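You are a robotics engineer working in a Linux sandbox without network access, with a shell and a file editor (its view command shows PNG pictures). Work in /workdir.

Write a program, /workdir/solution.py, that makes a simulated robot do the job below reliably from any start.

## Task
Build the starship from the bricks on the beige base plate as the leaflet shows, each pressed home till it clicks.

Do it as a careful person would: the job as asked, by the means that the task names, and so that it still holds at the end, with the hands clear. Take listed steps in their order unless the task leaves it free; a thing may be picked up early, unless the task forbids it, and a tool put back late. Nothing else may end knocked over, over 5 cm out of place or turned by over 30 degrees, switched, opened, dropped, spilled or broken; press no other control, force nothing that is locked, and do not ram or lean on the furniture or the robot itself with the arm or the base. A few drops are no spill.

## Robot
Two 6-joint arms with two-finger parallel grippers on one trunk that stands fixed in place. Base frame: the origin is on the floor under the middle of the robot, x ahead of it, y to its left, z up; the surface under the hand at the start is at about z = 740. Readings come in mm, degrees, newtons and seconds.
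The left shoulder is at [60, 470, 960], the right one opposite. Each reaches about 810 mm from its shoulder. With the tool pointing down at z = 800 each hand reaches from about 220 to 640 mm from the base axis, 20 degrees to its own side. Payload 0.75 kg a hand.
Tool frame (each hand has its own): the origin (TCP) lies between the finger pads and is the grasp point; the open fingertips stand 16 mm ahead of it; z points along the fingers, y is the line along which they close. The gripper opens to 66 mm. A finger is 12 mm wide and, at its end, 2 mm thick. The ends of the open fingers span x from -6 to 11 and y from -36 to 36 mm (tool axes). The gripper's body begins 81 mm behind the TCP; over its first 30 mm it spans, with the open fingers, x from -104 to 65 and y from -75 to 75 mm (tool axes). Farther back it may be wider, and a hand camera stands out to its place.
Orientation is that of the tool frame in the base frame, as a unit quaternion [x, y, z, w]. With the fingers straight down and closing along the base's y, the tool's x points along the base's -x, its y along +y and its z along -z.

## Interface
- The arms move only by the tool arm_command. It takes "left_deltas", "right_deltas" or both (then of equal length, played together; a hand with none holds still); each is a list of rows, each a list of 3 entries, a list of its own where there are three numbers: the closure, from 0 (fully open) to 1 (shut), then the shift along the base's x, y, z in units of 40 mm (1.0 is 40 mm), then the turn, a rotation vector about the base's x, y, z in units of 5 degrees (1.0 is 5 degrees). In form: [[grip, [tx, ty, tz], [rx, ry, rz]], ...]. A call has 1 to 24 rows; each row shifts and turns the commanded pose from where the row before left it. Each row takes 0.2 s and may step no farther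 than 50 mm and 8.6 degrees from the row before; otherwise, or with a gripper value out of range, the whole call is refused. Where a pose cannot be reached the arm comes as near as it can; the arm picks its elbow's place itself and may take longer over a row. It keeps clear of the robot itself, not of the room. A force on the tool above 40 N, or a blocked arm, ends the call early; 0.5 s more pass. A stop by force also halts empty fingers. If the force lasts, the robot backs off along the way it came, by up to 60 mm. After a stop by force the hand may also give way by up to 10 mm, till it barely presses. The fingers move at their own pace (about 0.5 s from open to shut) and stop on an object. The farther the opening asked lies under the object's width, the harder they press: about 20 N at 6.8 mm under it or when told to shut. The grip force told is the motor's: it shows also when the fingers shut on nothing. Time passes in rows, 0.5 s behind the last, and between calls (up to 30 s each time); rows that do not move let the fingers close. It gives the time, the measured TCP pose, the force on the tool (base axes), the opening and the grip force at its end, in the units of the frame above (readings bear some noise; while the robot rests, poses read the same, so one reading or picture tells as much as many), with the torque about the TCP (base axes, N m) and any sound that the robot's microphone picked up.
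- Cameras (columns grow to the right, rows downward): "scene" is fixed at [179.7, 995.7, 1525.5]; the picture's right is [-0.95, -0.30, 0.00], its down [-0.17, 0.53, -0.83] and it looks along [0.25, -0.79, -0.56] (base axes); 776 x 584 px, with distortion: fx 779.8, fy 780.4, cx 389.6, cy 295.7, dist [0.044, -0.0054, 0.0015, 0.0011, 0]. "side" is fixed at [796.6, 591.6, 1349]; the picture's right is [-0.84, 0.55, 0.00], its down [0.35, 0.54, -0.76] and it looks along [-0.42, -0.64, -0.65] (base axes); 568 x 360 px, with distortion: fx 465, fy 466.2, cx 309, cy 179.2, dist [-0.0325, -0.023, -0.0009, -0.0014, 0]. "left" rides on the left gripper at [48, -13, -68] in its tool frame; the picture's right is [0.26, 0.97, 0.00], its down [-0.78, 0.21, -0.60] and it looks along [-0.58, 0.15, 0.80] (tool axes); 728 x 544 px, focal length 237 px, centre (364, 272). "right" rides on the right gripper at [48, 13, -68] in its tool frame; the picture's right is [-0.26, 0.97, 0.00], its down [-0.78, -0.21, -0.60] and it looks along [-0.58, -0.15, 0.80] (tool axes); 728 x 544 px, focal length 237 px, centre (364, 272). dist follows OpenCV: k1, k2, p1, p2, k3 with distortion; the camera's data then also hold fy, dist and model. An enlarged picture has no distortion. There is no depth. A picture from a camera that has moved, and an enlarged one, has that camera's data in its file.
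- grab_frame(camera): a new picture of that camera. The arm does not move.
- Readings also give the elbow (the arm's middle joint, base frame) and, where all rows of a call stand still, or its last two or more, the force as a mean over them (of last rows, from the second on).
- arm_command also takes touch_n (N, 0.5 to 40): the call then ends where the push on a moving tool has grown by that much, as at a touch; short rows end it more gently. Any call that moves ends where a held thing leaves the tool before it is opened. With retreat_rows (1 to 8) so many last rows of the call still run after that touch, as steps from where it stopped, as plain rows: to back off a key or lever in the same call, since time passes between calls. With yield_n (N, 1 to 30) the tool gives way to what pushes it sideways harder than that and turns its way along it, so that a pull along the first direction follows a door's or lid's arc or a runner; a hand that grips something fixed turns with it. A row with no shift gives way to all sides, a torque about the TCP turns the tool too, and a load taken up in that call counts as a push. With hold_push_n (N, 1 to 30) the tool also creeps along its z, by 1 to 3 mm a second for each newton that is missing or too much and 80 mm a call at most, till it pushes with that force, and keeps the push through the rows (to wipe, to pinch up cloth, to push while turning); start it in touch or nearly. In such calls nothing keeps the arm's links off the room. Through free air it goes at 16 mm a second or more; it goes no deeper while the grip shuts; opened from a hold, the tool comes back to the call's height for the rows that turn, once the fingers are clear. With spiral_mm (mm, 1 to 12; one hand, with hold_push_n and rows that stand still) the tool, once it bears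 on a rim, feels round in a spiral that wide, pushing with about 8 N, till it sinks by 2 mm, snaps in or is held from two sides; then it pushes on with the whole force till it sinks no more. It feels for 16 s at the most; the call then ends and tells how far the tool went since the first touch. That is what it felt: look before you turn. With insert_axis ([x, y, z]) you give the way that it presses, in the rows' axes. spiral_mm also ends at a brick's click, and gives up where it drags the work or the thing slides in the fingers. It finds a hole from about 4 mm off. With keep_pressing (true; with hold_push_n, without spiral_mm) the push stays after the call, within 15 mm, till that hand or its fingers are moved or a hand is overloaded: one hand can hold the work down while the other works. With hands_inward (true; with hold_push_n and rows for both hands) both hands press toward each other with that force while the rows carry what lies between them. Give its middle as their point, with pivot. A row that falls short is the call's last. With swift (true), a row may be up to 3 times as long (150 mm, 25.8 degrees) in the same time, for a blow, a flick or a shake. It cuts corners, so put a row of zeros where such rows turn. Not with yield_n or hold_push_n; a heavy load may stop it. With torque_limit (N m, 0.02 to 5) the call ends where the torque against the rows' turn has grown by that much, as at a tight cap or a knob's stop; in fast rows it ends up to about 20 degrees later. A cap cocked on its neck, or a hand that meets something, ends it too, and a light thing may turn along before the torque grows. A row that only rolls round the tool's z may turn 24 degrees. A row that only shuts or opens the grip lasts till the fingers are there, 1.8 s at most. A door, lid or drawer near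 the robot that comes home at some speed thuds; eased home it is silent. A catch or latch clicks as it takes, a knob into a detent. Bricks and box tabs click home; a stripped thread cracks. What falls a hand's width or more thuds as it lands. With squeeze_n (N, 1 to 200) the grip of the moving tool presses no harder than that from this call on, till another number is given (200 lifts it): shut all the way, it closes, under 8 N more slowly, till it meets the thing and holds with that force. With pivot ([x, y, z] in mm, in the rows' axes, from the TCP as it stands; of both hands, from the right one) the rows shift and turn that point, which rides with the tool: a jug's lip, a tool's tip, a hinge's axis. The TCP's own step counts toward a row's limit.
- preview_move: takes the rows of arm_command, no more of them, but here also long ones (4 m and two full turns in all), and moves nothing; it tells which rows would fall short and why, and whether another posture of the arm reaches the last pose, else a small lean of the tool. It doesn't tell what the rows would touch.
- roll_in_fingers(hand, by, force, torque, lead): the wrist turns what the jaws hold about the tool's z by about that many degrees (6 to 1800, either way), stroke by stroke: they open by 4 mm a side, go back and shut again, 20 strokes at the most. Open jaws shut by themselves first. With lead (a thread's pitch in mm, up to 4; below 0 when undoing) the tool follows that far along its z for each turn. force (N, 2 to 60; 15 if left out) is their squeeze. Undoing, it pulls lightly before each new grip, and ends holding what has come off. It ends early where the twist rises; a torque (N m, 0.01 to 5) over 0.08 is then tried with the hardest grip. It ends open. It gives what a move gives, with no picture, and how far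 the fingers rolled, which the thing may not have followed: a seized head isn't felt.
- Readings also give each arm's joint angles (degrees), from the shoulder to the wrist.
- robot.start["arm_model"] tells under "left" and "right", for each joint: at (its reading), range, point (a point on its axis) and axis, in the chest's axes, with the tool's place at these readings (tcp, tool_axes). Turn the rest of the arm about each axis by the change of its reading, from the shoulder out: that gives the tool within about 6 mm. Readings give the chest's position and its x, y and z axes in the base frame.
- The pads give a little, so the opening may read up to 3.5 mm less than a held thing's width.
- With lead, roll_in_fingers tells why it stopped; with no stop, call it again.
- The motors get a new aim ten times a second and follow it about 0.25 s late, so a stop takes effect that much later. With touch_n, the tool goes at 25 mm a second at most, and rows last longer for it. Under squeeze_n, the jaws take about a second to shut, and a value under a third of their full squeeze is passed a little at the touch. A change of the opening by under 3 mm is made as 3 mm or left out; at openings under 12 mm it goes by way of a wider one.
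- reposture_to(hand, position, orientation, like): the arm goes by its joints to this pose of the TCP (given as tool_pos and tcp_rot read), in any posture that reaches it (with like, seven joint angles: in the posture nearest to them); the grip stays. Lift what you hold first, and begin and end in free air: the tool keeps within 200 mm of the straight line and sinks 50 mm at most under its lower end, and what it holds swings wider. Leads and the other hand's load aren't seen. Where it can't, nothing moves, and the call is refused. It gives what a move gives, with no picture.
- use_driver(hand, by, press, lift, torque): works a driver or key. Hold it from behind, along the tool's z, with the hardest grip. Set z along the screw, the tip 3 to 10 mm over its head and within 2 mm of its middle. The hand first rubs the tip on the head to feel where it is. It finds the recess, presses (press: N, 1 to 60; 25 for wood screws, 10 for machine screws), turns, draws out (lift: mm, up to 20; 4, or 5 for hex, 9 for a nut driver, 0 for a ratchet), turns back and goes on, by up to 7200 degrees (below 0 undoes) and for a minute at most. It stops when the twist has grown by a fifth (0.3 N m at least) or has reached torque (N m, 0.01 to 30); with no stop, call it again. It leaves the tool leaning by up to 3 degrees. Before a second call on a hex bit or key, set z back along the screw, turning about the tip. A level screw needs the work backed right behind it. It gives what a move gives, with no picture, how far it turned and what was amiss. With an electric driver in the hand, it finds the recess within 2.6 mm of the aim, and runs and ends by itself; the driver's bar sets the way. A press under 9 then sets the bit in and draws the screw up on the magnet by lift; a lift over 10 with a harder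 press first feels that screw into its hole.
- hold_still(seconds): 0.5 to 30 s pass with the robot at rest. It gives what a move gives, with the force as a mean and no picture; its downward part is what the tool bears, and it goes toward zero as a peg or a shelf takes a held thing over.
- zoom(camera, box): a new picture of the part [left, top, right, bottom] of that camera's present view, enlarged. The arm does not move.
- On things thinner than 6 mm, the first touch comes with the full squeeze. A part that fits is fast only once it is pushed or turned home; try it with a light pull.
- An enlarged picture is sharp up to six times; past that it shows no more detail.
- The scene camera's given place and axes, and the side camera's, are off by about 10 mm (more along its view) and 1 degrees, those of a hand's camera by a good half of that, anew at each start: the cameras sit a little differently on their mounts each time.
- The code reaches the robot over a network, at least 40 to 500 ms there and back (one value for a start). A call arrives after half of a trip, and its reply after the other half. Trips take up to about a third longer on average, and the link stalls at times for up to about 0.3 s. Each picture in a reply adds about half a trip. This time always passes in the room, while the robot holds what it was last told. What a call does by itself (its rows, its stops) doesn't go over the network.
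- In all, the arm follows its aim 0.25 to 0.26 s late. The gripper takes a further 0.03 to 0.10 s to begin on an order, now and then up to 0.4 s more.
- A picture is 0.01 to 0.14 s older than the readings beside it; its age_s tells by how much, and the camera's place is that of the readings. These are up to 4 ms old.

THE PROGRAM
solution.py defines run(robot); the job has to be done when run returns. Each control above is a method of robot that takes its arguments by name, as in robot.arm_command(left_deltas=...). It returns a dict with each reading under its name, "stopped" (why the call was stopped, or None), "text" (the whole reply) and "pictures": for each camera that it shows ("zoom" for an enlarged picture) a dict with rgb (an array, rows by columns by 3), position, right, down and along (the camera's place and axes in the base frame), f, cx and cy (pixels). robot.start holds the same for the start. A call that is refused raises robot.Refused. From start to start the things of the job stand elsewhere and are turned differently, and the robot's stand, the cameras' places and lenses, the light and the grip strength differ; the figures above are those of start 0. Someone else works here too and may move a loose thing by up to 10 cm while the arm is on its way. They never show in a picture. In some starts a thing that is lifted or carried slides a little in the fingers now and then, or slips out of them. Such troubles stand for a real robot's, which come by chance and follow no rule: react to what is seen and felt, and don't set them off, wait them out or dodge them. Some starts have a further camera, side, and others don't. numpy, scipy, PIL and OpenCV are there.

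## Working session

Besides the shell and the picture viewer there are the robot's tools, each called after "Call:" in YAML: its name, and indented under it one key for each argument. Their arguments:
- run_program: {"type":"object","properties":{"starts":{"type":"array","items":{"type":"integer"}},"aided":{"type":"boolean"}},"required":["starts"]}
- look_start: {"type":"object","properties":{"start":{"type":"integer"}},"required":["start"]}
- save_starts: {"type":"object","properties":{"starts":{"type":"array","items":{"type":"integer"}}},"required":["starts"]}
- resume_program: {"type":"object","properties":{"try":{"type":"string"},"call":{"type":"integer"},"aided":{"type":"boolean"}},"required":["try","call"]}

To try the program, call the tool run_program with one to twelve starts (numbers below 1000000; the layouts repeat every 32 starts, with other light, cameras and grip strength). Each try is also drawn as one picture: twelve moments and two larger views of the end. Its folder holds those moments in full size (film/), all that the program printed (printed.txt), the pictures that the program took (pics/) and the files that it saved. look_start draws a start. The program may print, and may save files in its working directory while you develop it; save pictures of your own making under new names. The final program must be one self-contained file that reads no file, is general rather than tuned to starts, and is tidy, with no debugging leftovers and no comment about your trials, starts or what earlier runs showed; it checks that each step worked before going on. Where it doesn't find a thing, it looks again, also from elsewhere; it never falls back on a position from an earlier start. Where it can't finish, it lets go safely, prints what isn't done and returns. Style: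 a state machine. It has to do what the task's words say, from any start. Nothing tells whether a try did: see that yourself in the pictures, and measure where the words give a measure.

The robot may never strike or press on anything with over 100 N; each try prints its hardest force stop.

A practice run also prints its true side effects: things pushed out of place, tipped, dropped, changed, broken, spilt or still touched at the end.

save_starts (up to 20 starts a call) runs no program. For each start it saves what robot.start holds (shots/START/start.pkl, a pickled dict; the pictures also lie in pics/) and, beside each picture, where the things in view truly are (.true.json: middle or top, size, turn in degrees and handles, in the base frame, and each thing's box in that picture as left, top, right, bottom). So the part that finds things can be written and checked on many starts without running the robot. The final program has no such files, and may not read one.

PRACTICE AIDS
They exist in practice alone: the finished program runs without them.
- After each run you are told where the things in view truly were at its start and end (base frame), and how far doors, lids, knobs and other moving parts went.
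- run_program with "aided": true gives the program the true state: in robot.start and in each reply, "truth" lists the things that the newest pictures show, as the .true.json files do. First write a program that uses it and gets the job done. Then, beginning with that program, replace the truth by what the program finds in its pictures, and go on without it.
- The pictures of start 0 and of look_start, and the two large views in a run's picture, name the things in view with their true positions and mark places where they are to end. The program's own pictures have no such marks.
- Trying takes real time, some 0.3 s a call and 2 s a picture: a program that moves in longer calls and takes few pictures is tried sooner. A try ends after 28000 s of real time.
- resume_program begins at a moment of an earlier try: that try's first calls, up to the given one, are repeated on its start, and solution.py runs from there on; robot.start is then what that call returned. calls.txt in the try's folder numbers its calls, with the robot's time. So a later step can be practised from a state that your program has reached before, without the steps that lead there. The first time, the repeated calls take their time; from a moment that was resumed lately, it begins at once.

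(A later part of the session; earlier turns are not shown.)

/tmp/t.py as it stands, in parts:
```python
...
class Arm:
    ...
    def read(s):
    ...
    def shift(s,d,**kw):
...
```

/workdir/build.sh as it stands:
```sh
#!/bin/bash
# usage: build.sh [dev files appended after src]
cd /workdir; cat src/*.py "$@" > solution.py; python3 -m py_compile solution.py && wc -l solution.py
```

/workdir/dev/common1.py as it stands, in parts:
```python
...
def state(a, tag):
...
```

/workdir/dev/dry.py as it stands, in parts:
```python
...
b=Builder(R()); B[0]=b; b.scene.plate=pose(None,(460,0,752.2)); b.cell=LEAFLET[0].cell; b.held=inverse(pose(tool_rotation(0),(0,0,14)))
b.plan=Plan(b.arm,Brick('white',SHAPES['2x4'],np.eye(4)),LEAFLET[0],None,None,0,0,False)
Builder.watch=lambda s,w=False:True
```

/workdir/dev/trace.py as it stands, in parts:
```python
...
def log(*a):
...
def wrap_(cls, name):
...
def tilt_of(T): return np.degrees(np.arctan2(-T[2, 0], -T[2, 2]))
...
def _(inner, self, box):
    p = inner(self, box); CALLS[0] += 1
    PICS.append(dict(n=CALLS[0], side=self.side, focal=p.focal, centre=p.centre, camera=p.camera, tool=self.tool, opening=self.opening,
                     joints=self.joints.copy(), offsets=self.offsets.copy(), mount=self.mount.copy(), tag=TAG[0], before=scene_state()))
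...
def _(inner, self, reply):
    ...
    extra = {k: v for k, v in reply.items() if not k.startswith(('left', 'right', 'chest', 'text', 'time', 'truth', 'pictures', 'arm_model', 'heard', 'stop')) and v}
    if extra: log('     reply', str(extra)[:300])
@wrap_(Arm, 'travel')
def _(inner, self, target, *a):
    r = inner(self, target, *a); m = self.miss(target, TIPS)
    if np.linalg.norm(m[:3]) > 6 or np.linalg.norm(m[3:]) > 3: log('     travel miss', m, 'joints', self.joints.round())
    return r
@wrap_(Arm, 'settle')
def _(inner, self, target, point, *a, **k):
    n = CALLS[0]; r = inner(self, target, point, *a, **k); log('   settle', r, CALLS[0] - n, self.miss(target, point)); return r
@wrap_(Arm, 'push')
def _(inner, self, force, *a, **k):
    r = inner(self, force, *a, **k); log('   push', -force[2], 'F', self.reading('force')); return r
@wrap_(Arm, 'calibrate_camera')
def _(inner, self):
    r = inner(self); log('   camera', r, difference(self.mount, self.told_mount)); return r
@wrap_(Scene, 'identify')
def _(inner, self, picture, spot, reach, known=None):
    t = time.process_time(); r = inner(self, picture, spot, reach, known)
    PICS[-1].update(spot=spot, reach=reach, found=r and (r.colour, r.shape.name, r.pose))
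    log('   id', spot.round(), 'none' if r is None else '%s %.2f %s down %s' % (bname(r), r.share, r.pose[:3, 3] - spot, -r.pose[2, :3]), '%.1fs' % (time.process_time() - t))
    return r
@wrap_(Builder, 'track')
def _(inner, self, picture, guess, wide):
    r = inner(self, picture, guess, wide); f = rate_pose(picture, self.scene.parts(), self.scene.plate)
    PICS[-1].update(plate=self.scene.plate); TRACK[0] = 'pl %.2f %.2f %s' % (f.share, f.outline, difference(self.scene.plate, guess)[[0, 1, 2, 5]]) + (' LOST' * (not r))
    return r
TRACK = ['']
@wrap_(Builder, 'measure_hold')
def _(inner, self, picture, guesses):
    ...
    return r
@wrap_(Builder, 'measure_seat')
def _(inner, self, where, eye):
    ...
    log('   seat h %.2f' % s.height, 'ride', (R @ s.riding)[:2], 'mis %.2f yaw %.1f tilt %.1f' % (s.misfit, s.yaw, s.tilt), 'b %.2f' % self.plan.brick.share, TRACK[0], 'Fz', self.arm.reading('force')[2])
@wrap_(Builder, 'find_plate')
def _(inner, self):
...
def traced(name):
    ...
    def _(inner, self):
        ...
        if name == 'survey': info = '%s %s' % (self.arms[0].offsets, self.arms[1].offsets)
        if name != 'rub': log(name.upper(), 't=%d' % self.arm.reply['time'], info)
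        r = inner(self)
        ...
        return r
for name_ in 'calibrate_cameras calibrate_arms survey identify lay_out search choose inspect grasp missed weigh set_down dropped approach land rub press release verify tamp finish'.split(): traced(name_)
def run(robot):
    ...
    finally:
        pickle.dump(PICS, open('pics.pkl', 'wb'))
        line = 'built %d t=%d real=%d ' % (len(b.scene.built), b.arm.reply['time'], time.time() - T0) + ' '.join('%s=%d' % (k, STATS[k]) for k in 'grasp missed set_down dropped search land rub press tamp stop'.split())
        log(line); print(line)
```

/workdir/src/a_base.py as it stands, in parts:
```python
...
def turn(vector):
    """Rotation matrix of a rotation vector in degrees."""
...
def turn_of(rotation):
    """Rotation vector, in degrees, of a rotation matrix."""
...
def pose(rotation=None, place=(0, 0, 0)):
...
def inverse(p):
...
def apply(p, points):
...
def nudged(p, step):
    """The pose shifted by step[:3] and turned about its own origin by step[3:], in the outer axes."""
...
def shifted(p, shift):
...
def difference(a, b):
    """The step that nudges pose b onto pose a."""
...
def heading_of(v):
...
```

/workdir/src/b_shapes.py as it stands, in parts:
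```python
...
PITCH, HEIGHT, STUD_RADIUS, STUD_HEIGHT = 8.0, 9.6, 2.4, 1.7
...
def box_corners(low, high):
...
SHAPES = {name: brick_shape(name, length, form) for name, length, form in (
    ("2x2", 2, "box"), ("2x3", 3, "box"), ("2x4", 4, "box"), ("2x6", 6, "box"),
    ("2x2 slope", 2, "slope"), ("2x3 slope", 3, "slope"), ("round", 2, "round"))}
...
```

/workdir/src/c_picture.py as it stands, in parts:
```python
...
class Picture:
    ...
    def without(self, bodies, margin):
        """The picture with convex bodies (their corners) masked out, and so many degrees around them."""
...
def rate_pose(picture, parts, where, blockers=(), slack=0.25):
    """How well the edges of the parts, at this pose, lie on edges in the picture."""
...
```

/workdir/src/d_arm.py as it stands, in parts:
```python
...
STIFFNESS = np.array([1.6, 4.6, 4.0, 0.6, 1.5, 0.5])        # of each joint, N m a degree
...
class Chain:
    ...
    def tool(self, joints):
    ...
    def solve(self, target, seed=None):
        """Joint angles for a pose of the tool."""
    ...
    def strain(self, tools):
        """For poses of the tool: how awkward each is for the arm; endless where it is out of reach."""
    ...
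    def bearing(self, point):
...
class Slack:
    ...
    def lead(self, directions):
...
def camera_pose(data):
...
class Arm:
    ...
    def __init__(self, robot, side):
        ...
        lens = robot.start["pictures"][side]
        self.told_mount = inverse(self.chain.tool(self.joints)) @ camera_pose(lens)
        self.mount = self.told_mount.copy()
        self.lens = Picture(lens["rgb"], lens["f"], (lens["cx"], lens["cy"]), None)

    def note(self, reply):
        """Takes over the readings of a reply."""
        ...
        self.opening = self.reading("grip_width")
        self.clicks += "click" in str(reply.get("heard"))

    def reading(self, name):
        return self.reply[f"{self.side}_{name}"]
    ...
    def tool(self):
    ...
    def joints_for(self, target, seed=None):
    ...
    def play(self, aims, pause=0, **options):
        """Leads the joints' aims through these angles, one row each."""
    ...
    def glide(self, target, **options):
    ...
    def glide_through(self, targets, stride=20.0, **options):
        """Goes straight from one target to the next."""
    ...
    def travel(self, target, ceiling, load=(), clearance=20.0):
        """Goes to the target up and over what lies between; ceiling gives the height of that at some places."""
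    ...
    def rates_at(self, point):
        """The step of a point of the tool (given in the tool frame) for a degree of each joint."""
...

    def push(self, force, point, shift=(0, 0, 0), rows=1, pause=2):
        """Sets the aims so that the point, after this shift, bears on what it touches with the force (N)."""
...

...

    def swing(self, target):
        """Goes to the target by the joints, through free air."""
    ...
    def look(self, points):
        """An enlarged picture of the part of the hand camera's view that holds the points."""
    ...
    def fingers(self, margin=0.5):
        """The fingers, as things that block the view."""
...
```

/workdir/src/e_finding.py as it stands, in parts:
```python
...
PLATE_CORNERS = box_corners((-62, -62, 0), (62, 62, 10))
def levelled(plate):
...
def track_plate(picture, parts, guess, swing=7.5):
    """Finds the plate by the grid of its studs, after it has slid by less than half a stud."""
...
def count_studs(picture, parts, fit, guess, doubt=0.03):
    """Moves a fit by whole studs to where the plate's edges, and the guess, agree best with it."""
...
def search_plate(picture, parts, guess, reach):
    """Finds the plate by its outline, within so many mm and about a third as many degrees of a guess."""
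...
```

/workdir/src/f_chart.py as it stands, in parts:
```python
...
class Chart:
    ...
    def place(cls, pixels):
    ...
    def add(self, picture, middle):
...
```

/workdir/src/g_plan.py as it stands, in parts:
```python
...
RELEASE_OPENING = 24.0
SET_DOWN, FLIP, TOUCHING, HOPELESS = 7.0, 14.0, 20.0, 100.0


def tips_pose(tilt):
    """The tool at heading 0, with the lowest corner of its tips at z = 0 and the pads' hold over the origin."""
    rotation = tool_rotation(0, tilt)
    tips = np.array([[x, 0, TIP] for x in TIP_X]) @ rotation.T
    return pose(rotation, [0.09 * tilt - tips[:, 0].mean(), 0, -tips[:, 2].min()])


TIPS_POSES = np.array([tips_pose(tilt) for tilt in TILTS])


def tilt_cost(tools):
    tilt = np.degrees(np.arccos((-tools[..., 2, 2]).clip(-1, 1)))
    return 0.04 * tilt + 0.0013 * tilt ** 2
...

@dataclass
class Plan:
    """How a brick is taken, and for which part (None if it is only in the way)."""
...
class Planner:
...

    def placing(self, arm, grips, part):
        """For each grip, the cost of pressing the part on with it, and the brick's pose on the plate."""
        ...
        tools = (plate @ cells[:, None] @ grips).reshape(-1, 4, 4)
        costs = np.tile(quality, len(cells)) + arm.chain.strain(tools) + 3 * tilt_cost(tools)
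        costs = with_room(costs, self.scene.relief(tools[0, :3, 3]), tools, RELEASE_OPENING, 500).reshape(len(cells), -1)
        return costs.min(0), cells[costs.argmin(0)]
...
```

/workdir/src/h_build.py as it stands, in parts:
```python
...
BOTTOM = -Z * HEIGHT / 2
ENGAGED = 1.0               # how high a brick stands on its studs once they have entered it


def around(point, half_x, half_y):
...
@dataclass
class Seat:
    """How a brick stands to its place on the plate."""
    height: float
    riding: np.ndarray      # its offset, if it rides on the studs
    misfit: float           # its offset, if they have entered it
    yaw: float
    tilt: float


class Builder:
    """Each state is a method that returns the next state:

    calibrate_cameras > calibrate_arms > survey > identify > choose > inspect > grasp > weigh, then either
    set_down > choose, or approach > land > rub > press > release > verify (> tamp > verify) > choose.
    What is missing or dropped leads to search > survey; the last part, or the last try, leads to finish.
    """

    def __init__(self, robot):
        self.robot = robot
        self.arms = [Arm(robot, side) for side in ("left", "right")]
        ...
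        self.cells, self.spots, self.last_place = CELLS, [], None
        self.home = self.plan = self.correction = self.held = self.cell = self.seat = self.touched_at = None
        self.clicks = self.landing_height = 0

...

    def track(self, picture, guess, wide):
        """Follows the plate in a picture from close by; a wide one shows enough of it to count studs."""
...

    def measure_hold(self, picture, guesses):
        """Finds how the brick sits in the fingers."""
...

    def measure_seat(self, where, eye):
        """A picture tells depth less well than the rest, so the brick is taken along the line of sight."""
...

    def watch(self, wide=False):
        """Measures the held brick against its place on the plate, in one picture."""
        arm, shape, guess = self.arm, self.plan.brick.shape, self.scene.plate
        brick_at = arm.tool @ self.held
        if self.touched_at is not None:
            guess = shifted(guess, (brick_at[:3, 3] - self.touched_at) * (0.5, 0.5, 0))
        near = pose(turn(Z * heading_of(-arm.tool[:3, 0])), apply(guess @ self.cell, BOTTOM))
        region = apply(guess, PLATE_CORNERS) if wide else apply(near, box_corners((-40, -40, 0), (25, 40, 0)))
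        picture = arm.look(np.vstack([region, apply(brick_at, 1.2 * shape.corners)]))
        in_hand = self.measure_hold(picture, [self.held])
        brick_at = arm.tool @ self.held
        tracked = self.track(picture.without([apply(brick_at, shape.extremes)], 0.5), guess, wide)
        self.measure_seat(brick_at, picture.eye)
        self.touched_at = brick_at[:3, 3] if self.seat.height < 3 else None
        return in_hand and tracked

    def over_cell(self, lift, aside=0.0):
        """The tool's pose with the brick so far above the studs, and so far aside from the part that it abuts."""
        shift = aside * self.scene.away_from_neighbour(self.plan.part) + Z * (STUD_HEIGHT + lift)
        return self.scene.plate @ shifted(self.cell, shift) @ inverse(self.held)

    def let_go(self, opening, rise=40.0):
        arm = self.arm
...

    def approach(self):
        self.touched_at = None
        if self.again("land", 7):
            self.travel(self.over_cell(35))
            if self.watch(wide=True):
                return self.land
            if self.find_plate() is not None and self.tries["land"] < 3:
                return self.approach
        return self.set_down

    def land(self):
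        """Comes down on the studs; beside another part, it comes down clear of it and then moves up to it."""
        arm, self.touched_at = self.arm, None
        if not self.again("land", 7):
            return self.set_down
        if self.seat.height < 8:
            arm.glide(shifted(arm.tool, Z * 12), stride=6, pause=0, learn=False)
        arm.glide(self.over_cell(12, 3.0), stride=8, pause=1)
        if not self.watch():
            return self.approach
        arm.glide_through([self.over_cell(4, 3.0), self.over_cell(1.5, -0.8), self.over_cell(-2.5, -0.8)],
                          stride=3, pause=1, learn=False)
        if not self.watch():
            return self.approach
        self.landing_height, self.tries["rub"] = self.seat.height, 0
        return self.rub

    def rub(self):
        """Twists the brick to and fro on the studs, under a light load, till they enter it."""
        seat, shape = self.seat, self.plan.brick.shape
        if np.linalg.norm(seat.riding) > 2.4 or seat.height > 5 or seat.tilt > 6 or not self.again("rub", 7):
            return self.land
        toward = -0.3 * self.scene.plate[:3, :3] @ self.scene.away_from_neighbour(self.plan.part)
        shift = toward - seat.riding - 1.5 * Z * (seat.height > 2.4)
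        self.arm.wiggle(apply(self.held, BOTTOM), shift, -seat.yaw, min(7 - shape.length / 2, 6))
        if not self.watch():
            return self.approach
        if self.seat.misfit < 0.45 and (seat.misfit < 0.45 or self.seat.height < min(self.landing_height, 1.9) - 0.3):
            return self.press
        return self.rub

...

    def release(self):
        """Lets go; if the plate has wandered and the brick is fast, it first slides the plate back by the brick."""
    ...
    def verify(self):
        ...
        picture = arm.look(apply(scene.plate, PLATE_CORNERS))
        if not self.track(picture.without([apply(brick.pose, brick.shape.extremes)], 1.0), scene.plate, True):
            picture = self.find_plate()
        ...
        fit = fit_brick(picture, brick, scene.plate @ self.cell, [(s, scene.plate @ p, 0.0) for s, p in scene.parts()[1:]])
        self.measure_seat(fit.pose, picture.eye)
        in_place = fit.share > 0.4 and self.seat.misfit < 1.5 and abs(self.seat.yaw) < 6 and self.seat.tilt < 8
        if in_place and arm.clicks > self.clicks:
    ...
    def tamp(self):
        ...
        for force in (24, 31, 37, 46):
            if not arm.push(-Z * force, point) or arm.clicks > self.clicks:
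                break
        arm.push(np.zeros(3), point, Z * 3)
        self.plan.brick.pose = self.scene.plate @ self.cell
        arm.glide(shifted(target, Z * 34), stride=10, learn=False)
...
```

```bash
cd /workdir; cp -r src /tmp/src_before_hook; python3 - <<'E'
import re
def sub(path, old, new, count=1):
    s=open(path).read(); assert old in s, (path, old[:60]); open(path,'w').write(s.replace(old,new,count))
def between(path, start, end, new):
    s=open(path).read(); i=s.index(start); j=s.index(end,i); open(path,'w').write(s[:i]+new+s[j:])
A='src/d_arm.py'
sub(A,'''        self.told_mount = inverse(self.chain.tool(self.joints)) @ camera_pose(lens)
        self.mount = self.told_mount.copy()
''','''        self.told_mount = inverse(self.chain.tool(self.joints)) @ camera_pose(lens)
        self.mount = self.told_mount.copy()
''')
between(A,'    def push(self','    def swing(self','''    def loading(self, force, point):
        """By how much the aims have to lead for a point of the tool to bear down with that force (N)."""
        return -force * np.degrees(self.rates_at(point)[2]) / 1000 / STIFFNESS

    def push(self, force, point, rows=1, pause=2):
        """Bears down with the point on what it touches."""
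        aim = self.joints + self.slack.lead(0) + self.loading(force, point)
        return self.play(np.linspace(self.aim, aim, rows + 1)[1:], pause)

    def slide(self, point, shift):
        """Moves a point that rests on something a few mm sideways. The shoulder's turn and the wrist do that in
        short steps, while friction holds the weight of the arm; after each step the point is set down again."""
        change, down = np.zeros(6), np.sign(self.loading(1, point)) * (0, 1, 0, 0, 0, 0)
        change[[0, 4]] = np.linalg.solve(self.rates_at(point)[:2, [0, 4]], shift[:2])
        count, aims = int(np.linalg.norm(shift) / 1.8) + 1, []
        for share in np.arange(1, count + 1) / count:
            aim = self.joints + share * change + self.slack.lead(np.sign(change))
            aims += [aim - 0.25 * down] * 3 + [aim + down * self.slack.state[:, 1] + self.loading(1.5, point)] * 2
        return self.play(np.array(aims), 1)

    def wiggle(self, point, swing, rest=(0, 0, 0)):
        """Turns to and fro about the point by a rotation vector, and ends turned by another."""
        start, aims = self.chain.tool(self.aim) @ pose(None, point), [self.aim]
        for share in (0.6, 1, 0, -1, -0.6, 0.2, 0, 0):
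            step = np.r_[0, 0, 0, share * swing + rest]
            aims.append(self.chain.solve(nudged(start, step) @ pose(None, -point), aims[-1]))
        return self.play(np.array(aims[1:]))

''')
sub(A,'''        self.clicks += "click" in str(reply.get("heard"))
        self.joints = self.chain.solve(camera_pose(data) @ inverse(self.told_mount), self.joints)
''','''        self.note({**self.reply, "heard": None, **reply})
''')
G='src/g_plan.py'
sub(G,'''SET_DOWN, FLIP, TOUCHING, HOPELESS = 7.0, 14.0, 20.0, 100.0
''','''SET_DOWN, FLIP, TOUCHING, HOPELESS = 7.0, 14.0, 20.0, 100.0
LEAN = np.array([9.0, 7.0])         # the roll and pitch with which a brick comes down on one corner
CORNERS = np.array([(1, 1), (1, -1), (-1, 1), (-1, -1)])


def pivot_of(shape, corner):
    """The point of a brick's underside about which it leans toward a corner."""
    return np.r_[corner * (shape.high[:2] - 3), -HEIGHT / 2]


def leaning(shape, corner, share=1.0):
    """The pose of a brick that leans toward a corner, in the frame of the upright one."""
    rotation, pivot = turn(share * np.r_[LEAN * corner[::-1] * (-1, 1), 0]), pivot_of(shape, corner)
    return pose(rotation, pivot - rotation @ pivot)
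''')
sub(G,'''        costs = np.tile(quality, len(cells)) + arm.chain.strain(tools) + 3 * tilt_cost(tools)
''','''        leaned = np.concatenate([self.leanings(arm, grips, part, cell)[1].min(0) for cell in cells])
        costs = np.tile(quality, len(cells)) + arm.chain.strain(tools) + 3 * tilt_cost(tools) + 0.4 * leaned
''')
sub(G,'''    def placing(self, arm, grips, part):''','''    def leanings(self, arm, grips, part, cell):
        """For each corner and grip, the tool's pose with the brick leaning on that corner, and its cost.
        The low corner has to be at the far end from a part that the brick abuts."""
        leans = np.array([shifted(leaning(part.shape, corner), Z) for corner in CORNERS])
        tools = levelled(self.scene.plate) @ cell @ leans[:, None] @ grips
        blocked = CORNERS @ (self.scene.away_from_neighbour(part) @ cell[:3, :2]) < -0.5
        return tools, np.where(blocked[:, None], np.inf, arm.chain.strain(tools) + 0.5 * tilt_cost(tools))

    def low_corners(self, arm, held, part, cell):
        """The corners on which the held brick can come down, the best first."""
        tools, costs = (column[:, 0] for column in self.leanings(arm, inverse(held)[None], part, cell))
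        costs = costs + self.scene.relief(tools[0, :3, 3]).costs(tools, arm.opening + 1.5)
        return [CORNERS[k] for k in np.argsort(costs) if costs[k] <= costs.min() + 4]

    def placing(self, arm, grips, part):''')
H='src/h_build.py'
between(H,'@dataclass\nclass Seat','class Builder','''class Seat:
    """How a brick stands to its place on the plate, in the frame of that place."""

    def __init__(self, place, brick, eye):
        self.pose = inverse(place) @ brick
        self.height = self.offset(BOTTOM)[2]
        angles = turn_of(self.pose[:3, :3])
        self.yaw, self.tilt = angles[2], np.linalg.norm(angles[:2])
        self.sight = apply(self.pose, BOTTOM) - apply(inverse(place), eye)

    def offset(self, point):
        return apply(self.pose, point) - point

    def misfit(self, height):
        """Its sideways offset if it stands that high; a picture tells depth less well than the rest."""
        return np.linalg.norm((self.offset(BOTTOM) - self.sight * (self.height - height) / self.sight[2])[:2])


''')
sub(H,'set_down > choose, or approach > land > rub > press','set_down > choose, or approach > land > hook > level > press')
sub(H,'''self.cell = self.seat = self.touched_at = None
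        self.clicks = self.landing_height = 0''','''self.cell = self.seat = self.touched_at = None
        self.corner, self.clicks = None, 0''')
between(H,'    def track(self','    def measure_hold','''    def track(self, picture, guess):
        """Follows the plate in a picture from close by."""
        parts = self.scene.parts()
        fit = count_studs(picture, parts, track_plate(picture, parts, guess), guess)
        if fit.share < 0.55 or fit.outline < 0.55:
            fit = max(fit, search_plate(picture, parts, guess, 20), key=lambda f: f.score)
        if fit.share > 0.42:
            self.scene.plate = fit.pose
        return fit.share > 0.42

''')
between(H,'    def measure_seat','    def let_go','''    def watch(self, wide=False):
        """Measures the held brick against its place on the plate, in one picture."""
        arm, shape, guess = self.arm, self.plan.brick.shape, self.scene.plate
        brick_at = arm.tool @ self.held
        if self.touched_at is not None:
            guess = shifted(guess, (apply(brick_at, BOTTOM) - self.touched_at) * (0.5, 0.5, 0))
        near = pose(turn(Z * heading_of(-arm.tool[:3, 0])), apply(guess @ self.cell, BOTTOM))
        region = apply(guess, PLATE_CORNERS) if wide else apply(near, box_corners((-55, -48, 0), (25, 48, 0)))
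        picture = arm.look(np.vstack([region, apply(brick_at, 1.2 * shape.corners)]))
        in_hand = self.measure_hold(picture, [self.held])
        brick_at = arm.tool @ self.held
        tracked = self.track(picture.without([apply(brick_at, shape.extremes)], 0.5), guess)
        self.seat = Seat(self.scene.plate @ self.cell, brick_at, picture.eye)
        self.touched_at = apply(brick_at, BOTTOM) if self.seat.height < 8 else None
        return in_hand and tracked

    def over_cell(self, height, outward, lean=1.0):
        """The tool's pose with the brick leaning on its low corner, which is so far above and outside its place."""
        leaned = leaning(self.plan.brick.shape, self.corner, lean)
        return self.scene.plate @ self.cell @ shifted(leaned, np.r_[outward * self.corner, height]) @ inverse(self.held)

''')
between(H,'    def approach(self','    def release(self','''    def approach(self):
        self.touched_at = None
        self.corner = self.planner.low_corners(self.arm, self.held, self.plan.part, self.cell)[0]
        if self.again("land", 10):
            self.travel(self.over_cell(26, 2.0))
            if self.watch(wide=True):
                return self.land
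            if self.find_plate() is not None and self.tries["land"] < 3:
                return self.approach
        return self.set_down

    def land(self):
        """Comes down leaning, so that the low corner dips between the studs a little outside its place."""
        arm, self.touched_at, self.tries["hook"] = self.arm, None, 0
        if not self.again("land", 10):
            return self.set_down
        clear = 1.1 + 1.6 * np.abs(self.scene.away_from_neighbour(self.plan.part) @ self.cell[:3, :2])
        if self.seat.height < 14:
            arm.glide_through([shifted(arm.tool, Z * 6), self.over_cell(16, clear)], stride=6, pause=1)
        arm.glide(self.over_cell(8, clear), stride=4)
        arm.glide_through([self.over_cell(4, clear), self.over_cell(-1.2, np.minimum(clear, 1.4))], stride=2.7, learn=False)
        return self.hook if self.watch() else self.approach

    def hook(self):
        """Draws the low corner in against its stud; if it hasn't dipped, it is first moved over the gap."""
        pivot = pivot_of(self.plan.brick.shape, self.corner)
        offset = self.seat.offset(pivot)
        outward, dipped = offset[:2] * self.corner, offset[2] < DIPPED
        if dipped and np.abs(outward + 0.1).max() < 0.5:
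            return self.level
        if offset[2] > 4.5 or np.abs(outward).max() > 4.5 or not self.again("hook", 5):
            return self.land
        goal = np.minimum(outward, 0) - 0.9 if dipped and outward.min() > -0.6 else 0.9
        self.arm.slide(apply(self.held, pivot), (self.scene.plate @ self.cell)[:3, :2] @ ((goal - outward) * self.corner))
        return self.hook if self.watch() else self.approach

    def level(self):
        """Rights the brick about its low corner under a light load, and twists it if the studs don't enter."""
        arm, shape = self.arm, self.plan.brick.shape
        arm.glide_through([self.over_cell(-3.0, -0.5, lean) for lean in np.linspace(1, 0, 7)], learn=False)
        for twists_left in (2, 1, 0):
            if not self.watch():
                return self.approach
            if self.seat.misfit(ENGAGED) < 0.45 and abs(self.seat.yaw) < 1.3 and self.seat.height < 1.5:
                return self.press
            if self.seat.misfit(STUD_HEIGHT) > 1.1 or self.seat.height > 3:
                break
            if twists_left:
                arm.wiggle(apply(self.held, BOTTOM), Z * (6 - 0.7 * shape.length), -Z * self.seat.yaw)
        return self.press if self.seat.misfit(ENGAGED) < 0.45 and self.seat.height < 2 else self.land

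    def press(self):
        """Rocks the brick under a growing force, till it clicks or slides in the fingers."""
        arm, held, point = self.arm, self.held, apply(self.held, BOTTOM)
        for force in (15, 22, 28, 33):
            arm.push(force, point, pause=0)
            if arm.clicks == self.clicks:
                arm.wiggle(point, 3 * (arm.tool @ self.held)[:3, 0])
            if arm.clicks > self.clicks or not self.watch():
                break
            if self.seat.height > 1.3 and (force > 15 or self.seat.misfit(STUD_HEIGHT) > 0.6):
                arm.push(2, point)
                return self.land
            if np.linalg.norm(difference(self.held, held)[:3]) > 1.0:
                break
        arm.push(2, point)
        return self.release

''')
sub(H,'ENGAGED = 1.0               # how high a brick stands on its studs once they have entered it\n','ENGAGED = 1.0               # how high a brick stands on its studs once they have entered it\nDIPPED = 1.4                # how low its pivot is once the corner has dipped between them\n')
sub(H,"scene.plate, True):","scene.plate):")
sub(H,"        self.measure_seat(fit.pose, picture.eye)\n        in_place = fit.share > 0.4 and self.seat.misfit < 1.5","        self.seat = Seat(scene.plate @ self.cell, fit.pose, picture.eye)\n        in_place = fit.share > 0.4 and self.seat.misfit(0.5) < 1.5")
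sub(H,"if not arm.push(-Z * force, point) or arm.clicks > self.clicks:","if not arm.push(force, point) or arm.clicks > self.clicks:")
sub(H,"        arm.push(np.zeros(3), point, Z * 3)\n","        arm.push(0, point, pause=0)\n")
T='dev/trace.py'
between(T,"@wrap_(Arm, 'push')","@wrap_(Arm, 'calibrate_camera')",'''@wrap_(Arm, 'push')
def _(inner, self, force, *a, **k):
    r = inner(self, force, *a, **k); log('   push', force, 'F', self.reading('force')); return r
@wrap_(Arm, 'slide')
def _(inner, self, point, shift):
    j, P = self.joints, apply(self.tool, point); r = inner(self, point, shift); b = B[0]; C = (b.scene.plate @ b.cell)[:3, :3] * np.r_[b.corner, 1]
    log('      slide meant', (shift @ C)[:2], 'got', (apply(self.tool, point) - P) @ C, 'joints', np.int32(100 * (self.joints - j))); return r
MOVES = []
@wrap_(Arm, 'follow')
def _(inner, self, path, **kw):
    start, st = self.joints.copy(), self.slack.state.copy(); r = inner(self, path, **kw)
    MOVES.append(dict(n=CALLS[0], side=self.side, start=start, path=np.array(path), aim=self.aim.copy(), end=self.joints.copy(), kw=kw, ok=r, slack=st, tag=TAG[0], F=self.reading('force'), loaded=self.loaded)); return r
@wrap_(Planner, 'low_corners')
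def _(inner, self, arm, held, part, cell):
    r = inner(self, arm, held, part, cell); T = self.scene.plate @ cell @ inverse(held)
    log('   corners', [tuple(map(int, c)) for c in r], 'tilt %d heading %d bearing %d' % (tilt_of(T), heading_of(-T[:3, 0]), arm.chain.bearing(T[:3, 3])), 'J', arm.joints_for(T).round(), 'away', (self.scene.away_from_neighbour(part) @ cell[:3, :2]).round()); return r
''')
between(T,"@wrap_(Builder, 'track')","TRACK = ","""@wrap_(Builder, 'track')
def _(inner, self, picture, guess):
    old = self.scene.plate; r = inner(self, picture, guess); f = rate_pose(picture, self.scene.parts(), self.scene.plate)
    d = difference(self.scene.plate @ self.cell, old @ self.cell); d[:3] = d[:3] @ ((old @ self.cell)[:3, :3] * np.r_[self.corner, 1])
    PICS[-1].update(plate=self.scene.plate); TRACK[0] = 'pl %.2f %.2f %s' % (f.share, f.outline, d[[0, 1, 2, 5]]) + (' LOST' * (not r))
    return r
""")
between(T,"@wrap_(Builder, 'measure_seat')","@wrap_(Builder, 'find_plate')","""@wrap_(Seat, '__init__')
def _(inner, s, place, where, eye):
    inner(s, place, where, eye); b = B[0]; PICS[-1].update(fit=where); o = s.offset(pivot_of(b.plan.brick.shape, b.corner)) * np.r_[b.corner, 1]
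    log('   %-8s out [%.2f %.2f] h %.2f' % (TAG[0], *o), 'rot', turn_of(s.pose[:3, :3]), 'mid h %.2f mis %.2f' % (s.height, s.misfit(1.0)) if s.tilt < 6 else '', 'b %.2f' % b.plan.brick.share, TRACK[0], 'Fz', b.arm.reading('force')[2])
""")
sub(T,"if name != 'rub': log","if name not in ('hook', 'level', 'press', 'verify', 'weigh'): log")
sub(T,"land rub press release","land hook level press release")
sub(T,"search land rub press tamp","search land hook level press tamp")
sub(T,"pickle.dump(PICS, open('pics.pkl', 'wb'))","pickle.dump(PICS, open('pics.pkl', 'wb')); pickle.dump(MOVES, open('moves.pkl', 'wb'))")
sub(T,"""    p = inner(self, box); CALLS[0] += 1
""","""    p = inner(self, box)
""")
sub(T,"""    if extra: log('     reply', str(extra)[:300])
""","""    if extra: log('     reply', str(extra)[:300])
    for line in reply.get('text', '').split('\\n'):
        key = ''.join(c for c in line[:40] if c.isalpha())
        if key not in SEEN or 'short' in line or 'reach' in line: SEEN.add(key); log('     text', line[:200])
SEEN = set()
""")
E
grep -n "touched_at\|measure_seat\|\.push(\|wiggle(" src/h_build.py
```

```text
57:        self.home = self.plan = self.correction = self.held = self.cell = self.seat = self.touched_at = None
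154:        if self.touched_at is not None:
155:            guess = shifted(guess, (apply(brick_at, BOTTOM) - self.touched_at) * (0.5, 0.5, 0))
163:        self.touched_at = apply(brick_at, BOTTOM) if self.seat.height < 8 else None
403:        self.touched_at = None
415:        arm, self.touched_at, self.tries["hook"] = self.arm, None, 0
450:                arm.wiggle(apply(self.held, BOTTOM), Z * (6 - 0.7 * shape.length), -Z * self.seat.yaw)
457:            arm.push(force, point, pause=0)
459:                arm.wiggle(point, 3 * (arm.tool @ self.held)[:3, 0])
463:                arm.push(2, point)
467:        arm.push(2, point)
515:            if not arm.push(force, point) or arm.clicks > self.clicks:
517:        arm.push(0, point, pause=0)
```

```bash
cd /workdir; cat > dev/guard.py <<'E'

# ---- development only: abort guards ----
TIME_LIMIT = 430
@wrap_(Builder, 'find_plate')
def _(inner, self):
    r = inner(self)
    if r is None: raise RuntimeError('plate lost')
    return r
@wrap_(Builder, 'set_down')
def _(inner, self):
    if self.tries['land'] > 9: STATS['gave up'] += 1
    if STATS['gave up'] > 1: raise RuntimeError('gave up twice')
    return inner(self)
E
./build.sh dev/trace.py dev/guard.py dev/timing.py; (cat dev/dry.py; cat <<'E'
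b.corner=np.array([1,1]); PICS.append({}); b.arm=b.arms[1]
b.scene.ground[:]=749
print(b.planner.low_corners(b.arm,b.held,b.plan.part,b.cell))
b.seat=Seat(b.scene.plate@b.cell,b.over_cell(0.6,1.2)@b.held,np.array([400,0,900.]))
for s in ('approach','land','hook','level','press'): print(s,getattr(b,s)().__name__)
b.scene.built=LEAFLET[:1]
t=time.time(); p=b.planner.picking(Brick('dark grey',SHAPES['2x4'],pose(turn(Z*30),(430,-200,753.8))),LEAFLET[1]); print(p.cost,time.time()-t)
print(b.planner.low_corners(p.arm,inverse(p.held),p.part,b.planner.placing(p.arm,p.held[None],p.part)[1][0]))
print(open('/tmp/log.txt').read()[-1500:])
E
) | python3 -
```

```text
2362 solution.py
[array([-1, -1])]Traceback (most recent call last):
  File "<stdin>", line 15, in <module>
  File "s", line 2225, in g
  File "s", line 2322, in _
  File "s", line 2085, in approach
TypeError: <lambda>() got an unexpected keyword argument 'wide'
```

```bash
cd /workdir; sed -i 's/lambda s,w=False:True/lambda s,wide=False:True/' dev/dry.py; (cat dev/dry.py; cat <<'E'
b.corner=np.array([1,1]); PICS.append({}); b.arm=b.arms[1]
b.scene.ground[:]=749
print(b.planner.low_corners(b.arm,b.held,b.plan.part,b.cell))
b.seat=Seat(b.scene.plate@b.cell,b.over_cell(0.6,1.2)@b.held,np.array([400,0,900.]))
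for s in ('approach','land','hook','level','press'): print(s,getattr(b,s)().__name__)
b.scene.built=LEAFLET[:1]
t=time.time(); p=b.planner.picking(Brick('dark grey',SHAPES['2x4'],pose(turn(Z*30),(430,-200,753.8))),LEAFLET[1]); print(p.cost,time.time()-t)
print(b.planner.low_corners(p.arm,inverse(p.held),p.part,b.planner.placing(p.arm,p.held[None],p.part)[1][0]))
print(open('/tmp/log.txt').read()[-900:])
E
) | python3 -
```

```text
[array([-1, -1])]
approach land
land hook
hook land
level land
press land
11.997554060984957 0.2450084686279297
[array([-1,  1])]
ext right_grip_width: 66.1
[0]      text right_grip_force: 0.0
[0]      text right_joint angles: [40.9, 8.2, 0.0, 89.2, 0.0, 83.5, 40.6]
[0]      text right_elbow: [137.1, -403.1, 1248.0]
[0]      text chest position: [-0.0, -0.2, 960.0]
[0]      text chest axes: [[1.0, 0.0, 0.0], [0.0, 1.0, 0.0], [0.0, 0.0, 1.0]]
[0]    corners [(-1, -1)] tilt 0 heading 0 bearing 51 J [51. 72. 24.  0. 85. 51.] away [0. 0.]
[0]             out [1.20 1.20] h 0.60 rot [-9.  7.  0.]  b 1.00  Fz -0.4
[0] APPROACH t=0 cost inf
[0]    corners [(-1, -1)] tilt 0 heading 0 bearing 51 J [51. 72. 24.  0. 85. 51.] away [0. 0.]
[1]      travel miss [  73.9  208.5 -210.7    9.6   -7.6   -0.2] joints [41.  8. 89. -0. 83. 41.]
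[1] LAND t=3 
[17]    push 15 F [0.5, 0.0, -0.4]
[19]    push 2 F [0.5, 0.0, -0.4]
[19]    corners [(-1, 1)] tilt -20 heading 180 bearing 49 J [  55.   61.   47.  -19.   61. -118.] away [-1. -0.]
```

Call:
run_program:
  starts: [6,7,13,24]
  aided: true

```text
start 6: the program ran to its end; ended at 561 s after 267 calls; force stops 0; side effects: none; picture: runs/027_start6/film.png
truly, at the start (base frame, mm): beige base plate middle [462.0, -41.0, 751.0], turned -88.0 degrees; dark grey two-by-four brick middle [351.0, 30.0, 755.0], turned 168.0 degrees; dark grey two-by-four brick middle [304.0, -25.0, 746.0], turned 137.0 degrees; white two-by-three sloped brick middle [282.0, -96.0, 746.0], turned -95.0 degrees; white two-by-four brick middle [429.0, -128.0, 755.0], turned 148.0 degrees; white two-by-four brick middle [577.0, -314.0, 755.0], turned 68.0 degrees; red two-by-two sloped brick middle [429.0, 124.0, 755.0], turned -92.0 degrees; red two-by-two sloped brick middle [569.0, -98.0, 755.0], turned 144.0 degrees; grey two-by-six brick middle [500.0, -217.0, 755.0], turned 46.0 degrees; grey two-by-six brick middle [488.0, 145.0, 755.0], turned 2.0 degrees; black two-by-two brick middle [427.0, 171.0, 755.0], turned -90.0 degrees; white two-by-three brick middle [425.0, -338.0, 755.0], turned -131.0 degrees; white two-by-two sloped brick middle [297.0, 237.0, 746.0], turned -52.0 degrees; black round brick middle [446.0, -421.0, 746.0], turned 35.0 degrees; black round brick middle [480.0, 188.0, 755.0], turned 95.0 degrees; red two-by-four brick middle [515.0, 318.0, 746.0], turned -69.0 degrees
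truly, at the end (base frame, mm): beige base plate middle [470.0, -37.0, 751.0], turned -88.0 degrees; dark grey two-by-four brick middle [478.0, -36.0, 758.0], turned -178.0 degrees; dark grey two-by-four brick middle [446.0, -38.0, 758.0], turned 2.0 degrees; white two-by-three sloped brick middle [269.0, -21.0, 746.0], turned -95.0 degrees; white two-by-four brick middle [391.0, -137.0, 755.0], turned -150.0 degrees; white two-by-four brick middle [577.0, -314.0, 755.0], turned 68.0 degrees; red two-by-two sloped brick middle [429.0, 124.0, 755.0], turned -92.0 degrees; red two-by-two sloped brick middle [569.0, -98.0, 755.0], turned 144.0 degrees; grey two-by-six brick middle [500.0, -217.0, 755.0], turned 46.0 degrees; grey two-by-six brick middle [488.0, 145.0, 755.0], turned 2.0 degrees; black two-by-two brick middle [427.0, 171.0, 755.0], turned -90.0 degrees; white two-by-three brick middle [425.0, -338.0, 755.0], turned -131.0 degrees; white two-by-two sloped brick middle [297.0, 237.0, 746.0], turned -52.0 degrees; black round brick middle [446.0, -421.0, 746.0], turned 35.0 degrees; black round brick middle [480.0, 188.0, 755.0], turned 95.0 degrees; red two-by-four brick middle [515.0, 318.0, 746.0], turned -69.0 degrees
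Not done: the white 2x3 slope of step 3.
Not done: the white 2x4 of step 4.
Not done: the white 2x4 of step 4.
Not done: the red 2x2 slope of step 5.
Not done: the red 2x2 slope of step 5.
Not done: the grey 2x6 of step 6.
Not done: the grey 2x6 of step 6.
Not done: the white 2x3 of step 7.
Not done: the black 2x2 of step 7.
Not done: the white 2x2 slope of step 8.
Not done: the black round of step 9.
Not done: the black round of step 9.
Not done: the red 2x4 of step 10.
Not done: the blue 2x2 slope of step 11.
Not done: the red 2x2 slope of step 12.
Not done: the red 2x2 slope of step 12.
Not done: the white 2x3 slope of step 13.
built 2 t=560 real=777 grasp=4 missed=1 set_down=1 dropped=0 search=2 land=2 hook=5 level=2 press=2 tamp=0 stop=0

start 7: the program ran to its end; ended at 447 s after 239 calls; force stops 0; side effects: none; picture: runs/027_start7/film.png
truly, at the start (base frame, mm): beige base plate middle [462.0, -40.0, 751.0], turned -88.0 degrees; dark grey two-by-four brick middle [293.0, 98.0, 746.0], turned -68.0 degrees; dark grey two-by-four brick middle [482.0, 48.0, 755.0], turned -172.0 degrees; white two-by-three sloped brick middle [523.0, -229.0, 755.0], turned -148.0 degrees; white two-by-four brick middle [586.0, -395.0, 746.0], turned 37.0 degrees; white two-by-four brick middle [350.0, -77.0, 755.0], turned -169.0 degrees; red two-by-two sloped brick middle [449.0, 121.0, 755.0], turned 10.0 degrees; red two-by-two sloped brick middle [377.0, -21.0, 755.0], turned -19.0 degrees; grey two-by-six brick middle [516.0, -426.0, 746.0], turned -175.0 degrees; grey two-by-six brick middle [483.0, 120.0, 755.0], turned 87.0 degrees; black two-by-two brick middle [415.0, 162.0, 755.0], turned -124.0 degrees; white two-by-three brick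 middle [346.0, -133.0, 755.0], turned 18.0 degrees; white two-by-two sloped brick middle [487.0, 356.0, 746.0], turned 112.0 degrees; black round brick middle [460.0, -281.0, 755.0], turned 156.0 degrees; black round brick middle [480.0, 188.0, 755.0], turned 95.0 degrees; red two-by-four brick middle [422.0, 352.0, 746.0], turned 6.0 degrees
truly, at the end (base frame, mm): beige base plate middle [442.0, -51.0, 751.0], turned -91.0 degrees; dark grey two-by-four brick middle [418.0, -51.0, 758.0], turned 179.0 degrees; dark grey two-by-four brick middle [450.0, -51.0, 758.0], turned 179.0 degrees; white two-by-three sloped brick middle [505.0, -303.0, 755.0], turned -151.0 degrees; white two-by-four brick middle [586.0, -395.0, 746.0], turned 37.0 degrees; white two-by-four brick middle [350.0, -77.0, 755.0], turned -169.0 degrees; red two-by-two sloped brick middle [449.0, 121.0, 755.0], turned 10.0 degrees; red two-by-two sloped brick middle [376.0, -21.0, 755.0], turned -18.0 degrees; grey two-by-six brick middle [516.0, -426.0, 746.0], turned -175.0 degrees; grey two-by-six brick middle [483.0, 120.0, 755.0], turned 87.0 degrees; black two-by-two brick middle [415.0, 162.0, 755.0], turned -124.0 degrees; white two-by-three brick middle [346.0, -133.0, 755.0], turned 18.0 degrees; white two-by-two sloped brick middle [487.0, 356.0, 746.0], turned 112.0 degrees; black round brick middle [460.0, -281.0, 755.0], turned 156.0 degrees; black round brick middle [480.0, 188.0, 755.0], turned 95.0 degrees; red two-by-four brick middle [422.0, 352.0, 746.0], turned 6.0 degrees
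Not done: the white 2x3 slope of step 3.
Not done: the white 2x4 of step 4.
Not done: the white 2x4 of step 4.
Not done: the red 2x2 slope of step 5.
Not done: the red 2x2 slope of step 5.
Not done: the grey 2x6 of step 6.
Not done: the grey 2x6 of step 6.
Not done: the white 2x3 of step 7.
Not done: the black 2x2 of step 7.
Not done: the white 2x2 slope of step 8.
Not done: the black round of step 9.
Not done: the black round of step 9.
Not done: the red 2x4 of step 10.
Not done: the blue 2x2 slope of step 11.
Not done: the red 2x2 slope of step 12.
Not done: the red 2x2 slope of step 12.
Not done: the white 2x3 slope of step 13.
built 2 t=447 real=732 grasp=3 missed=0 set_down=1 dropped=0 search=1 land=4 hook=18 level=2 press=2 tamp=1 stop=0

start 13: the program ran to its end; ended at 464 s after 217 calls; force stops 0; side effects: none; picture: runs/027_start13/film.png
truly, at the start (base frame, mm): beige base plate middle [467.0, -60.0, 751.0], turned -102.0 degrees; dark grey two-by-four brick middle [340.0, -38.0, 755.0], turned -11.0 degrees; dark grey two-by-four brick middle [636.0, 65.0, 746.0], turned 90.0 degrees; white two-by-three sloped brick middle [287.0, -265.0, 746.0], turned -47.0 degrees; white two-by-four brick middle [530.0, -251.0, 755.0], turned 87.0 degrees; white two-by-four brick middle [585.0, -178.0, 755.0], turned 82.0 degrees; red two-by-two sloped brick middle [429.0, 124.0, 755.0], turned -92.0 degrees; red two-by-two sloped brick middle [281.0, -216.0, 746.0], turned -19.0 degrees; grey two-by-six brick middle [303.0, -119.0, 746.0], turned -85.0 degrees; grey two-by-six brick middle [483.0, 120.0, 755.0], turned 87.0 degrees; black two-by-two brick middle [427.0, 171.0, 755.0], turned -90.0 degrees; white two-by-three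 brick middle [533.0, -307.0, 755.0], turned -31.0 degrees; white two-by-two sloped brick middle [517.0, 160.0, 755.0], turned -99.0 degrees; black round brick middle [324.0, -386.0, 746.0], turned -85.0 degrees; black round brick middle [480.0, 188.0, 755.0], turned 95.0 degrees; red two-by-four brick middle [554.0, 40.0, 755.0], turned -175.0 degrees
truly, at the end (base frame, mm): beige base plate middle [466.0, -59.0, 751.0], turned -103.0 degrees; dark grey two-by-four brick middle [461.0, -82.0, 758.0], turned 77.0 degrees; dark grey two-by-four brick middle [400.0, -154.0, 755.0], turned 30.0 degrees; white two-by-three sloped brick middle [287.0, -265.0, 746.0], turned -47.0 degrees; white two-by-four brick middle [530.0, -251.0, 755.0], turned 87.0 degrees; white two-by-four brick middle [585.0, -178.0, 755.0], turned 82.0 degrees; red two-by-two sloped brick middle [429.0, 124.0, 755.0], turned -92.0 degrees; red two-by-two sloped brick middle [281.0, -216.0, 746.0], turned -19.0 degrees; grey two-by-six brick middle [303.0, -119.0, 746.0], turned -85.0 degrees; grey two-by-six brick middle [483.0, 120.0, 755.0], turned 87.0 degrees; black two-by-two brick middle [427.0, 171.0, 755.0], turned -90.0 degrees; white two-by-three brick middle [533.0, -307.0, 755.0], turned -31.0 degrees; white two-by-two sloped brick middle [517.0, 160.0, 755.0], turned -99.0 degrees; black round brick middle [324.0, -386.0, 746.0], turned -85.0 degrees; black round brick middle [480.0, 188.0, 755.0], turned 95.0 degrees; red two-by-four brick middle [554.0, 40.0, 755.0], turned -175.0 degrees
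Not done: the dark grey 2x4 of step 2.
Not done: the white 2x3 slope of step 3.
Not done: the white 2x4 of step 4.
Not done: the white 2x4 of step 4.
Not done: the red 2x2 slope of step 5.
Not done: the red 2x2 slope of step 5.
Not done: the grey 2x6 of step 6.
Not done: the grey 2x6 of step 6.
Not done: the white 2x3 of step 7.
Not done: the black 2x2 of step 7.
Not done: the white 2x2 slope of step 8.
Not done: the black round of step 9.
Not done: the black round of step 9.
Not done: the red 2x4 of step 10.
Not done: the blue 2x2 slope of step 11.
Not done: the red 2x2 slope of step 12.
Not done: the red 2x2 slope of step 12.
Not done: the white 2x3 slope of step 13.
built 1 t=463 real=555 grasp=3 missed=0 set_down=2 dropped=0 search=2 land=1 hook=2 level=1 press=1 tamp=0 stop=0

start 24: the program ran to its end; ended at 446 s after 266 calls; force stops 0; side effects: none; picture: runs/027_start24/film.png
truly, at the start (base frame, mm): beige base plate middle [518.0, -70.0, 751.0], turned -44.0 degrees; dark grey two-by-four brick middle [298.0, -314.0, 746.0], turned 41.0 degrees; dark grey two-by-four brick middle [605.0, -218.0, 755.0], turned 66.0 degrees; white two-by-three sloped brick middle [593.0, -277.0, 755.0], turned 100.0 degrees; white two-by-four brick middle [377.0, -264.0, 755.0], turned -124.0 degrees; white two-by-four brick middle [398.0, -180.0, 755.0], turned -83.0 degrees; red two-by-two sloped brick middle [449.0, 99.0, 755.0], turned -38.0 degrees; red two-by-two sloped brick middle [557.0, -299.0, 755.0], turned -175.0 degrees; grey two-by-six brick middle [372.0, -456.0, 746.0], turned 0.0 degrees; grey two-by-six brick middle [483.0, 70.0, 755.0], turned 87.0 degrees; black two-by-two brick middle [415.0, 143.0, 755.0], turned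 79.0 degrees; white two-by-three brick middle [437.0, -302.0, 755.0], turned -3.0 degrees; white two-by-two sloped brick middle [534.0, 120.0, 755.0], turned 154.0 degrees; black round brick middle [300.0, -139.0, 746.0], turned 1.0 degrees; black round brick middle [480.0, 138.0, 755.0], turned 95.0 degrees; red two-by-four brick middle [359.0, 112.0, 755.0], turned -101.0 degrees
truly, at the end (base frame, mm): beige base plate middle [503.0, -88.0, 751.0], turned -41.0 degrees; dark grey two-by-four brick middle [508.0, -82.0, 758.0], turned 50.0 degrees; dark grey two-by-four brick middle [487.0, -107.0, 758.0], turned 49.0 degrees; white two-by-three sloped brick middle [411.0, -15.0, 755.0], turned 45.0 degrees; white two-by-four brick middle [377.0, -264.0, 755.0], turned -124.0 degrees; white two-by-four brick middle [398.0, -180.0, 755.0], turned -83.0 degrees; red two-by-two sloped brick middle [449.0, 99.0, 755.0], turned -38.0 degrees; red two-by-two sloped brick middle [557.0, -299.0, 755.0], turned -175.0 degrees; grey two-by-six brick middle [372.0, -456.0, 746.0], turned 0.0 degrees; grey two-by-six brick middle [483.0, 70.0, 755.0], turned 87.0 degrees; black two-by-two brick middle [415.0, 143.0, 755.0], turned 79.0 degrees; white two-by-three brick middle [437.0, -302.0, 755.0], turned -3.0 degrees; white two-by-two sloped brick middle [534.0, 120.0, 755.0], turned 154.0 degrees; black round brick middle [300.0, -139.0, 746.0], turned 1.0 degrees; black round brick middle [480.0, 138.0, 755.0], turned 95.0 degrees; red two-by-four brick middle [359.0, 112.0, 755.0], turned -101.0 degrees
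Not done: the white 2x3 slope of step 3.
Not done: the white 2x4 of step 4.
Not done: the white 2x4 of step 4.
Not done: the red 2x2 slope of step 5.
Not done: the red 2x2 slope of step 5.
Not done: the grey 2x6 of step 6.
Not done: the grey 2x6 of step 6.
Not done: the white 2x3 of step 7.
Not done: the black 2x2 of step 7.
Not done: the white 2x2 slope of step 8.
Not done: the black round of step 9.
Not done: the black round of step 9.
Not done: the red 2x4 of step 10.
Not done: the blue 2x2 slope of step 11.
Not done: the red 2x2 slope of step 12.
Not done: the red 2x2 slope of step 12.
Not done: the white 2x3 slope of step 13.
built 2 t=446 real=610 grasp=6 missed=0 set_down=4 dropped=0 search=1 land=3 hook=6 level=2 press=2 tamp=0 stop=0
```

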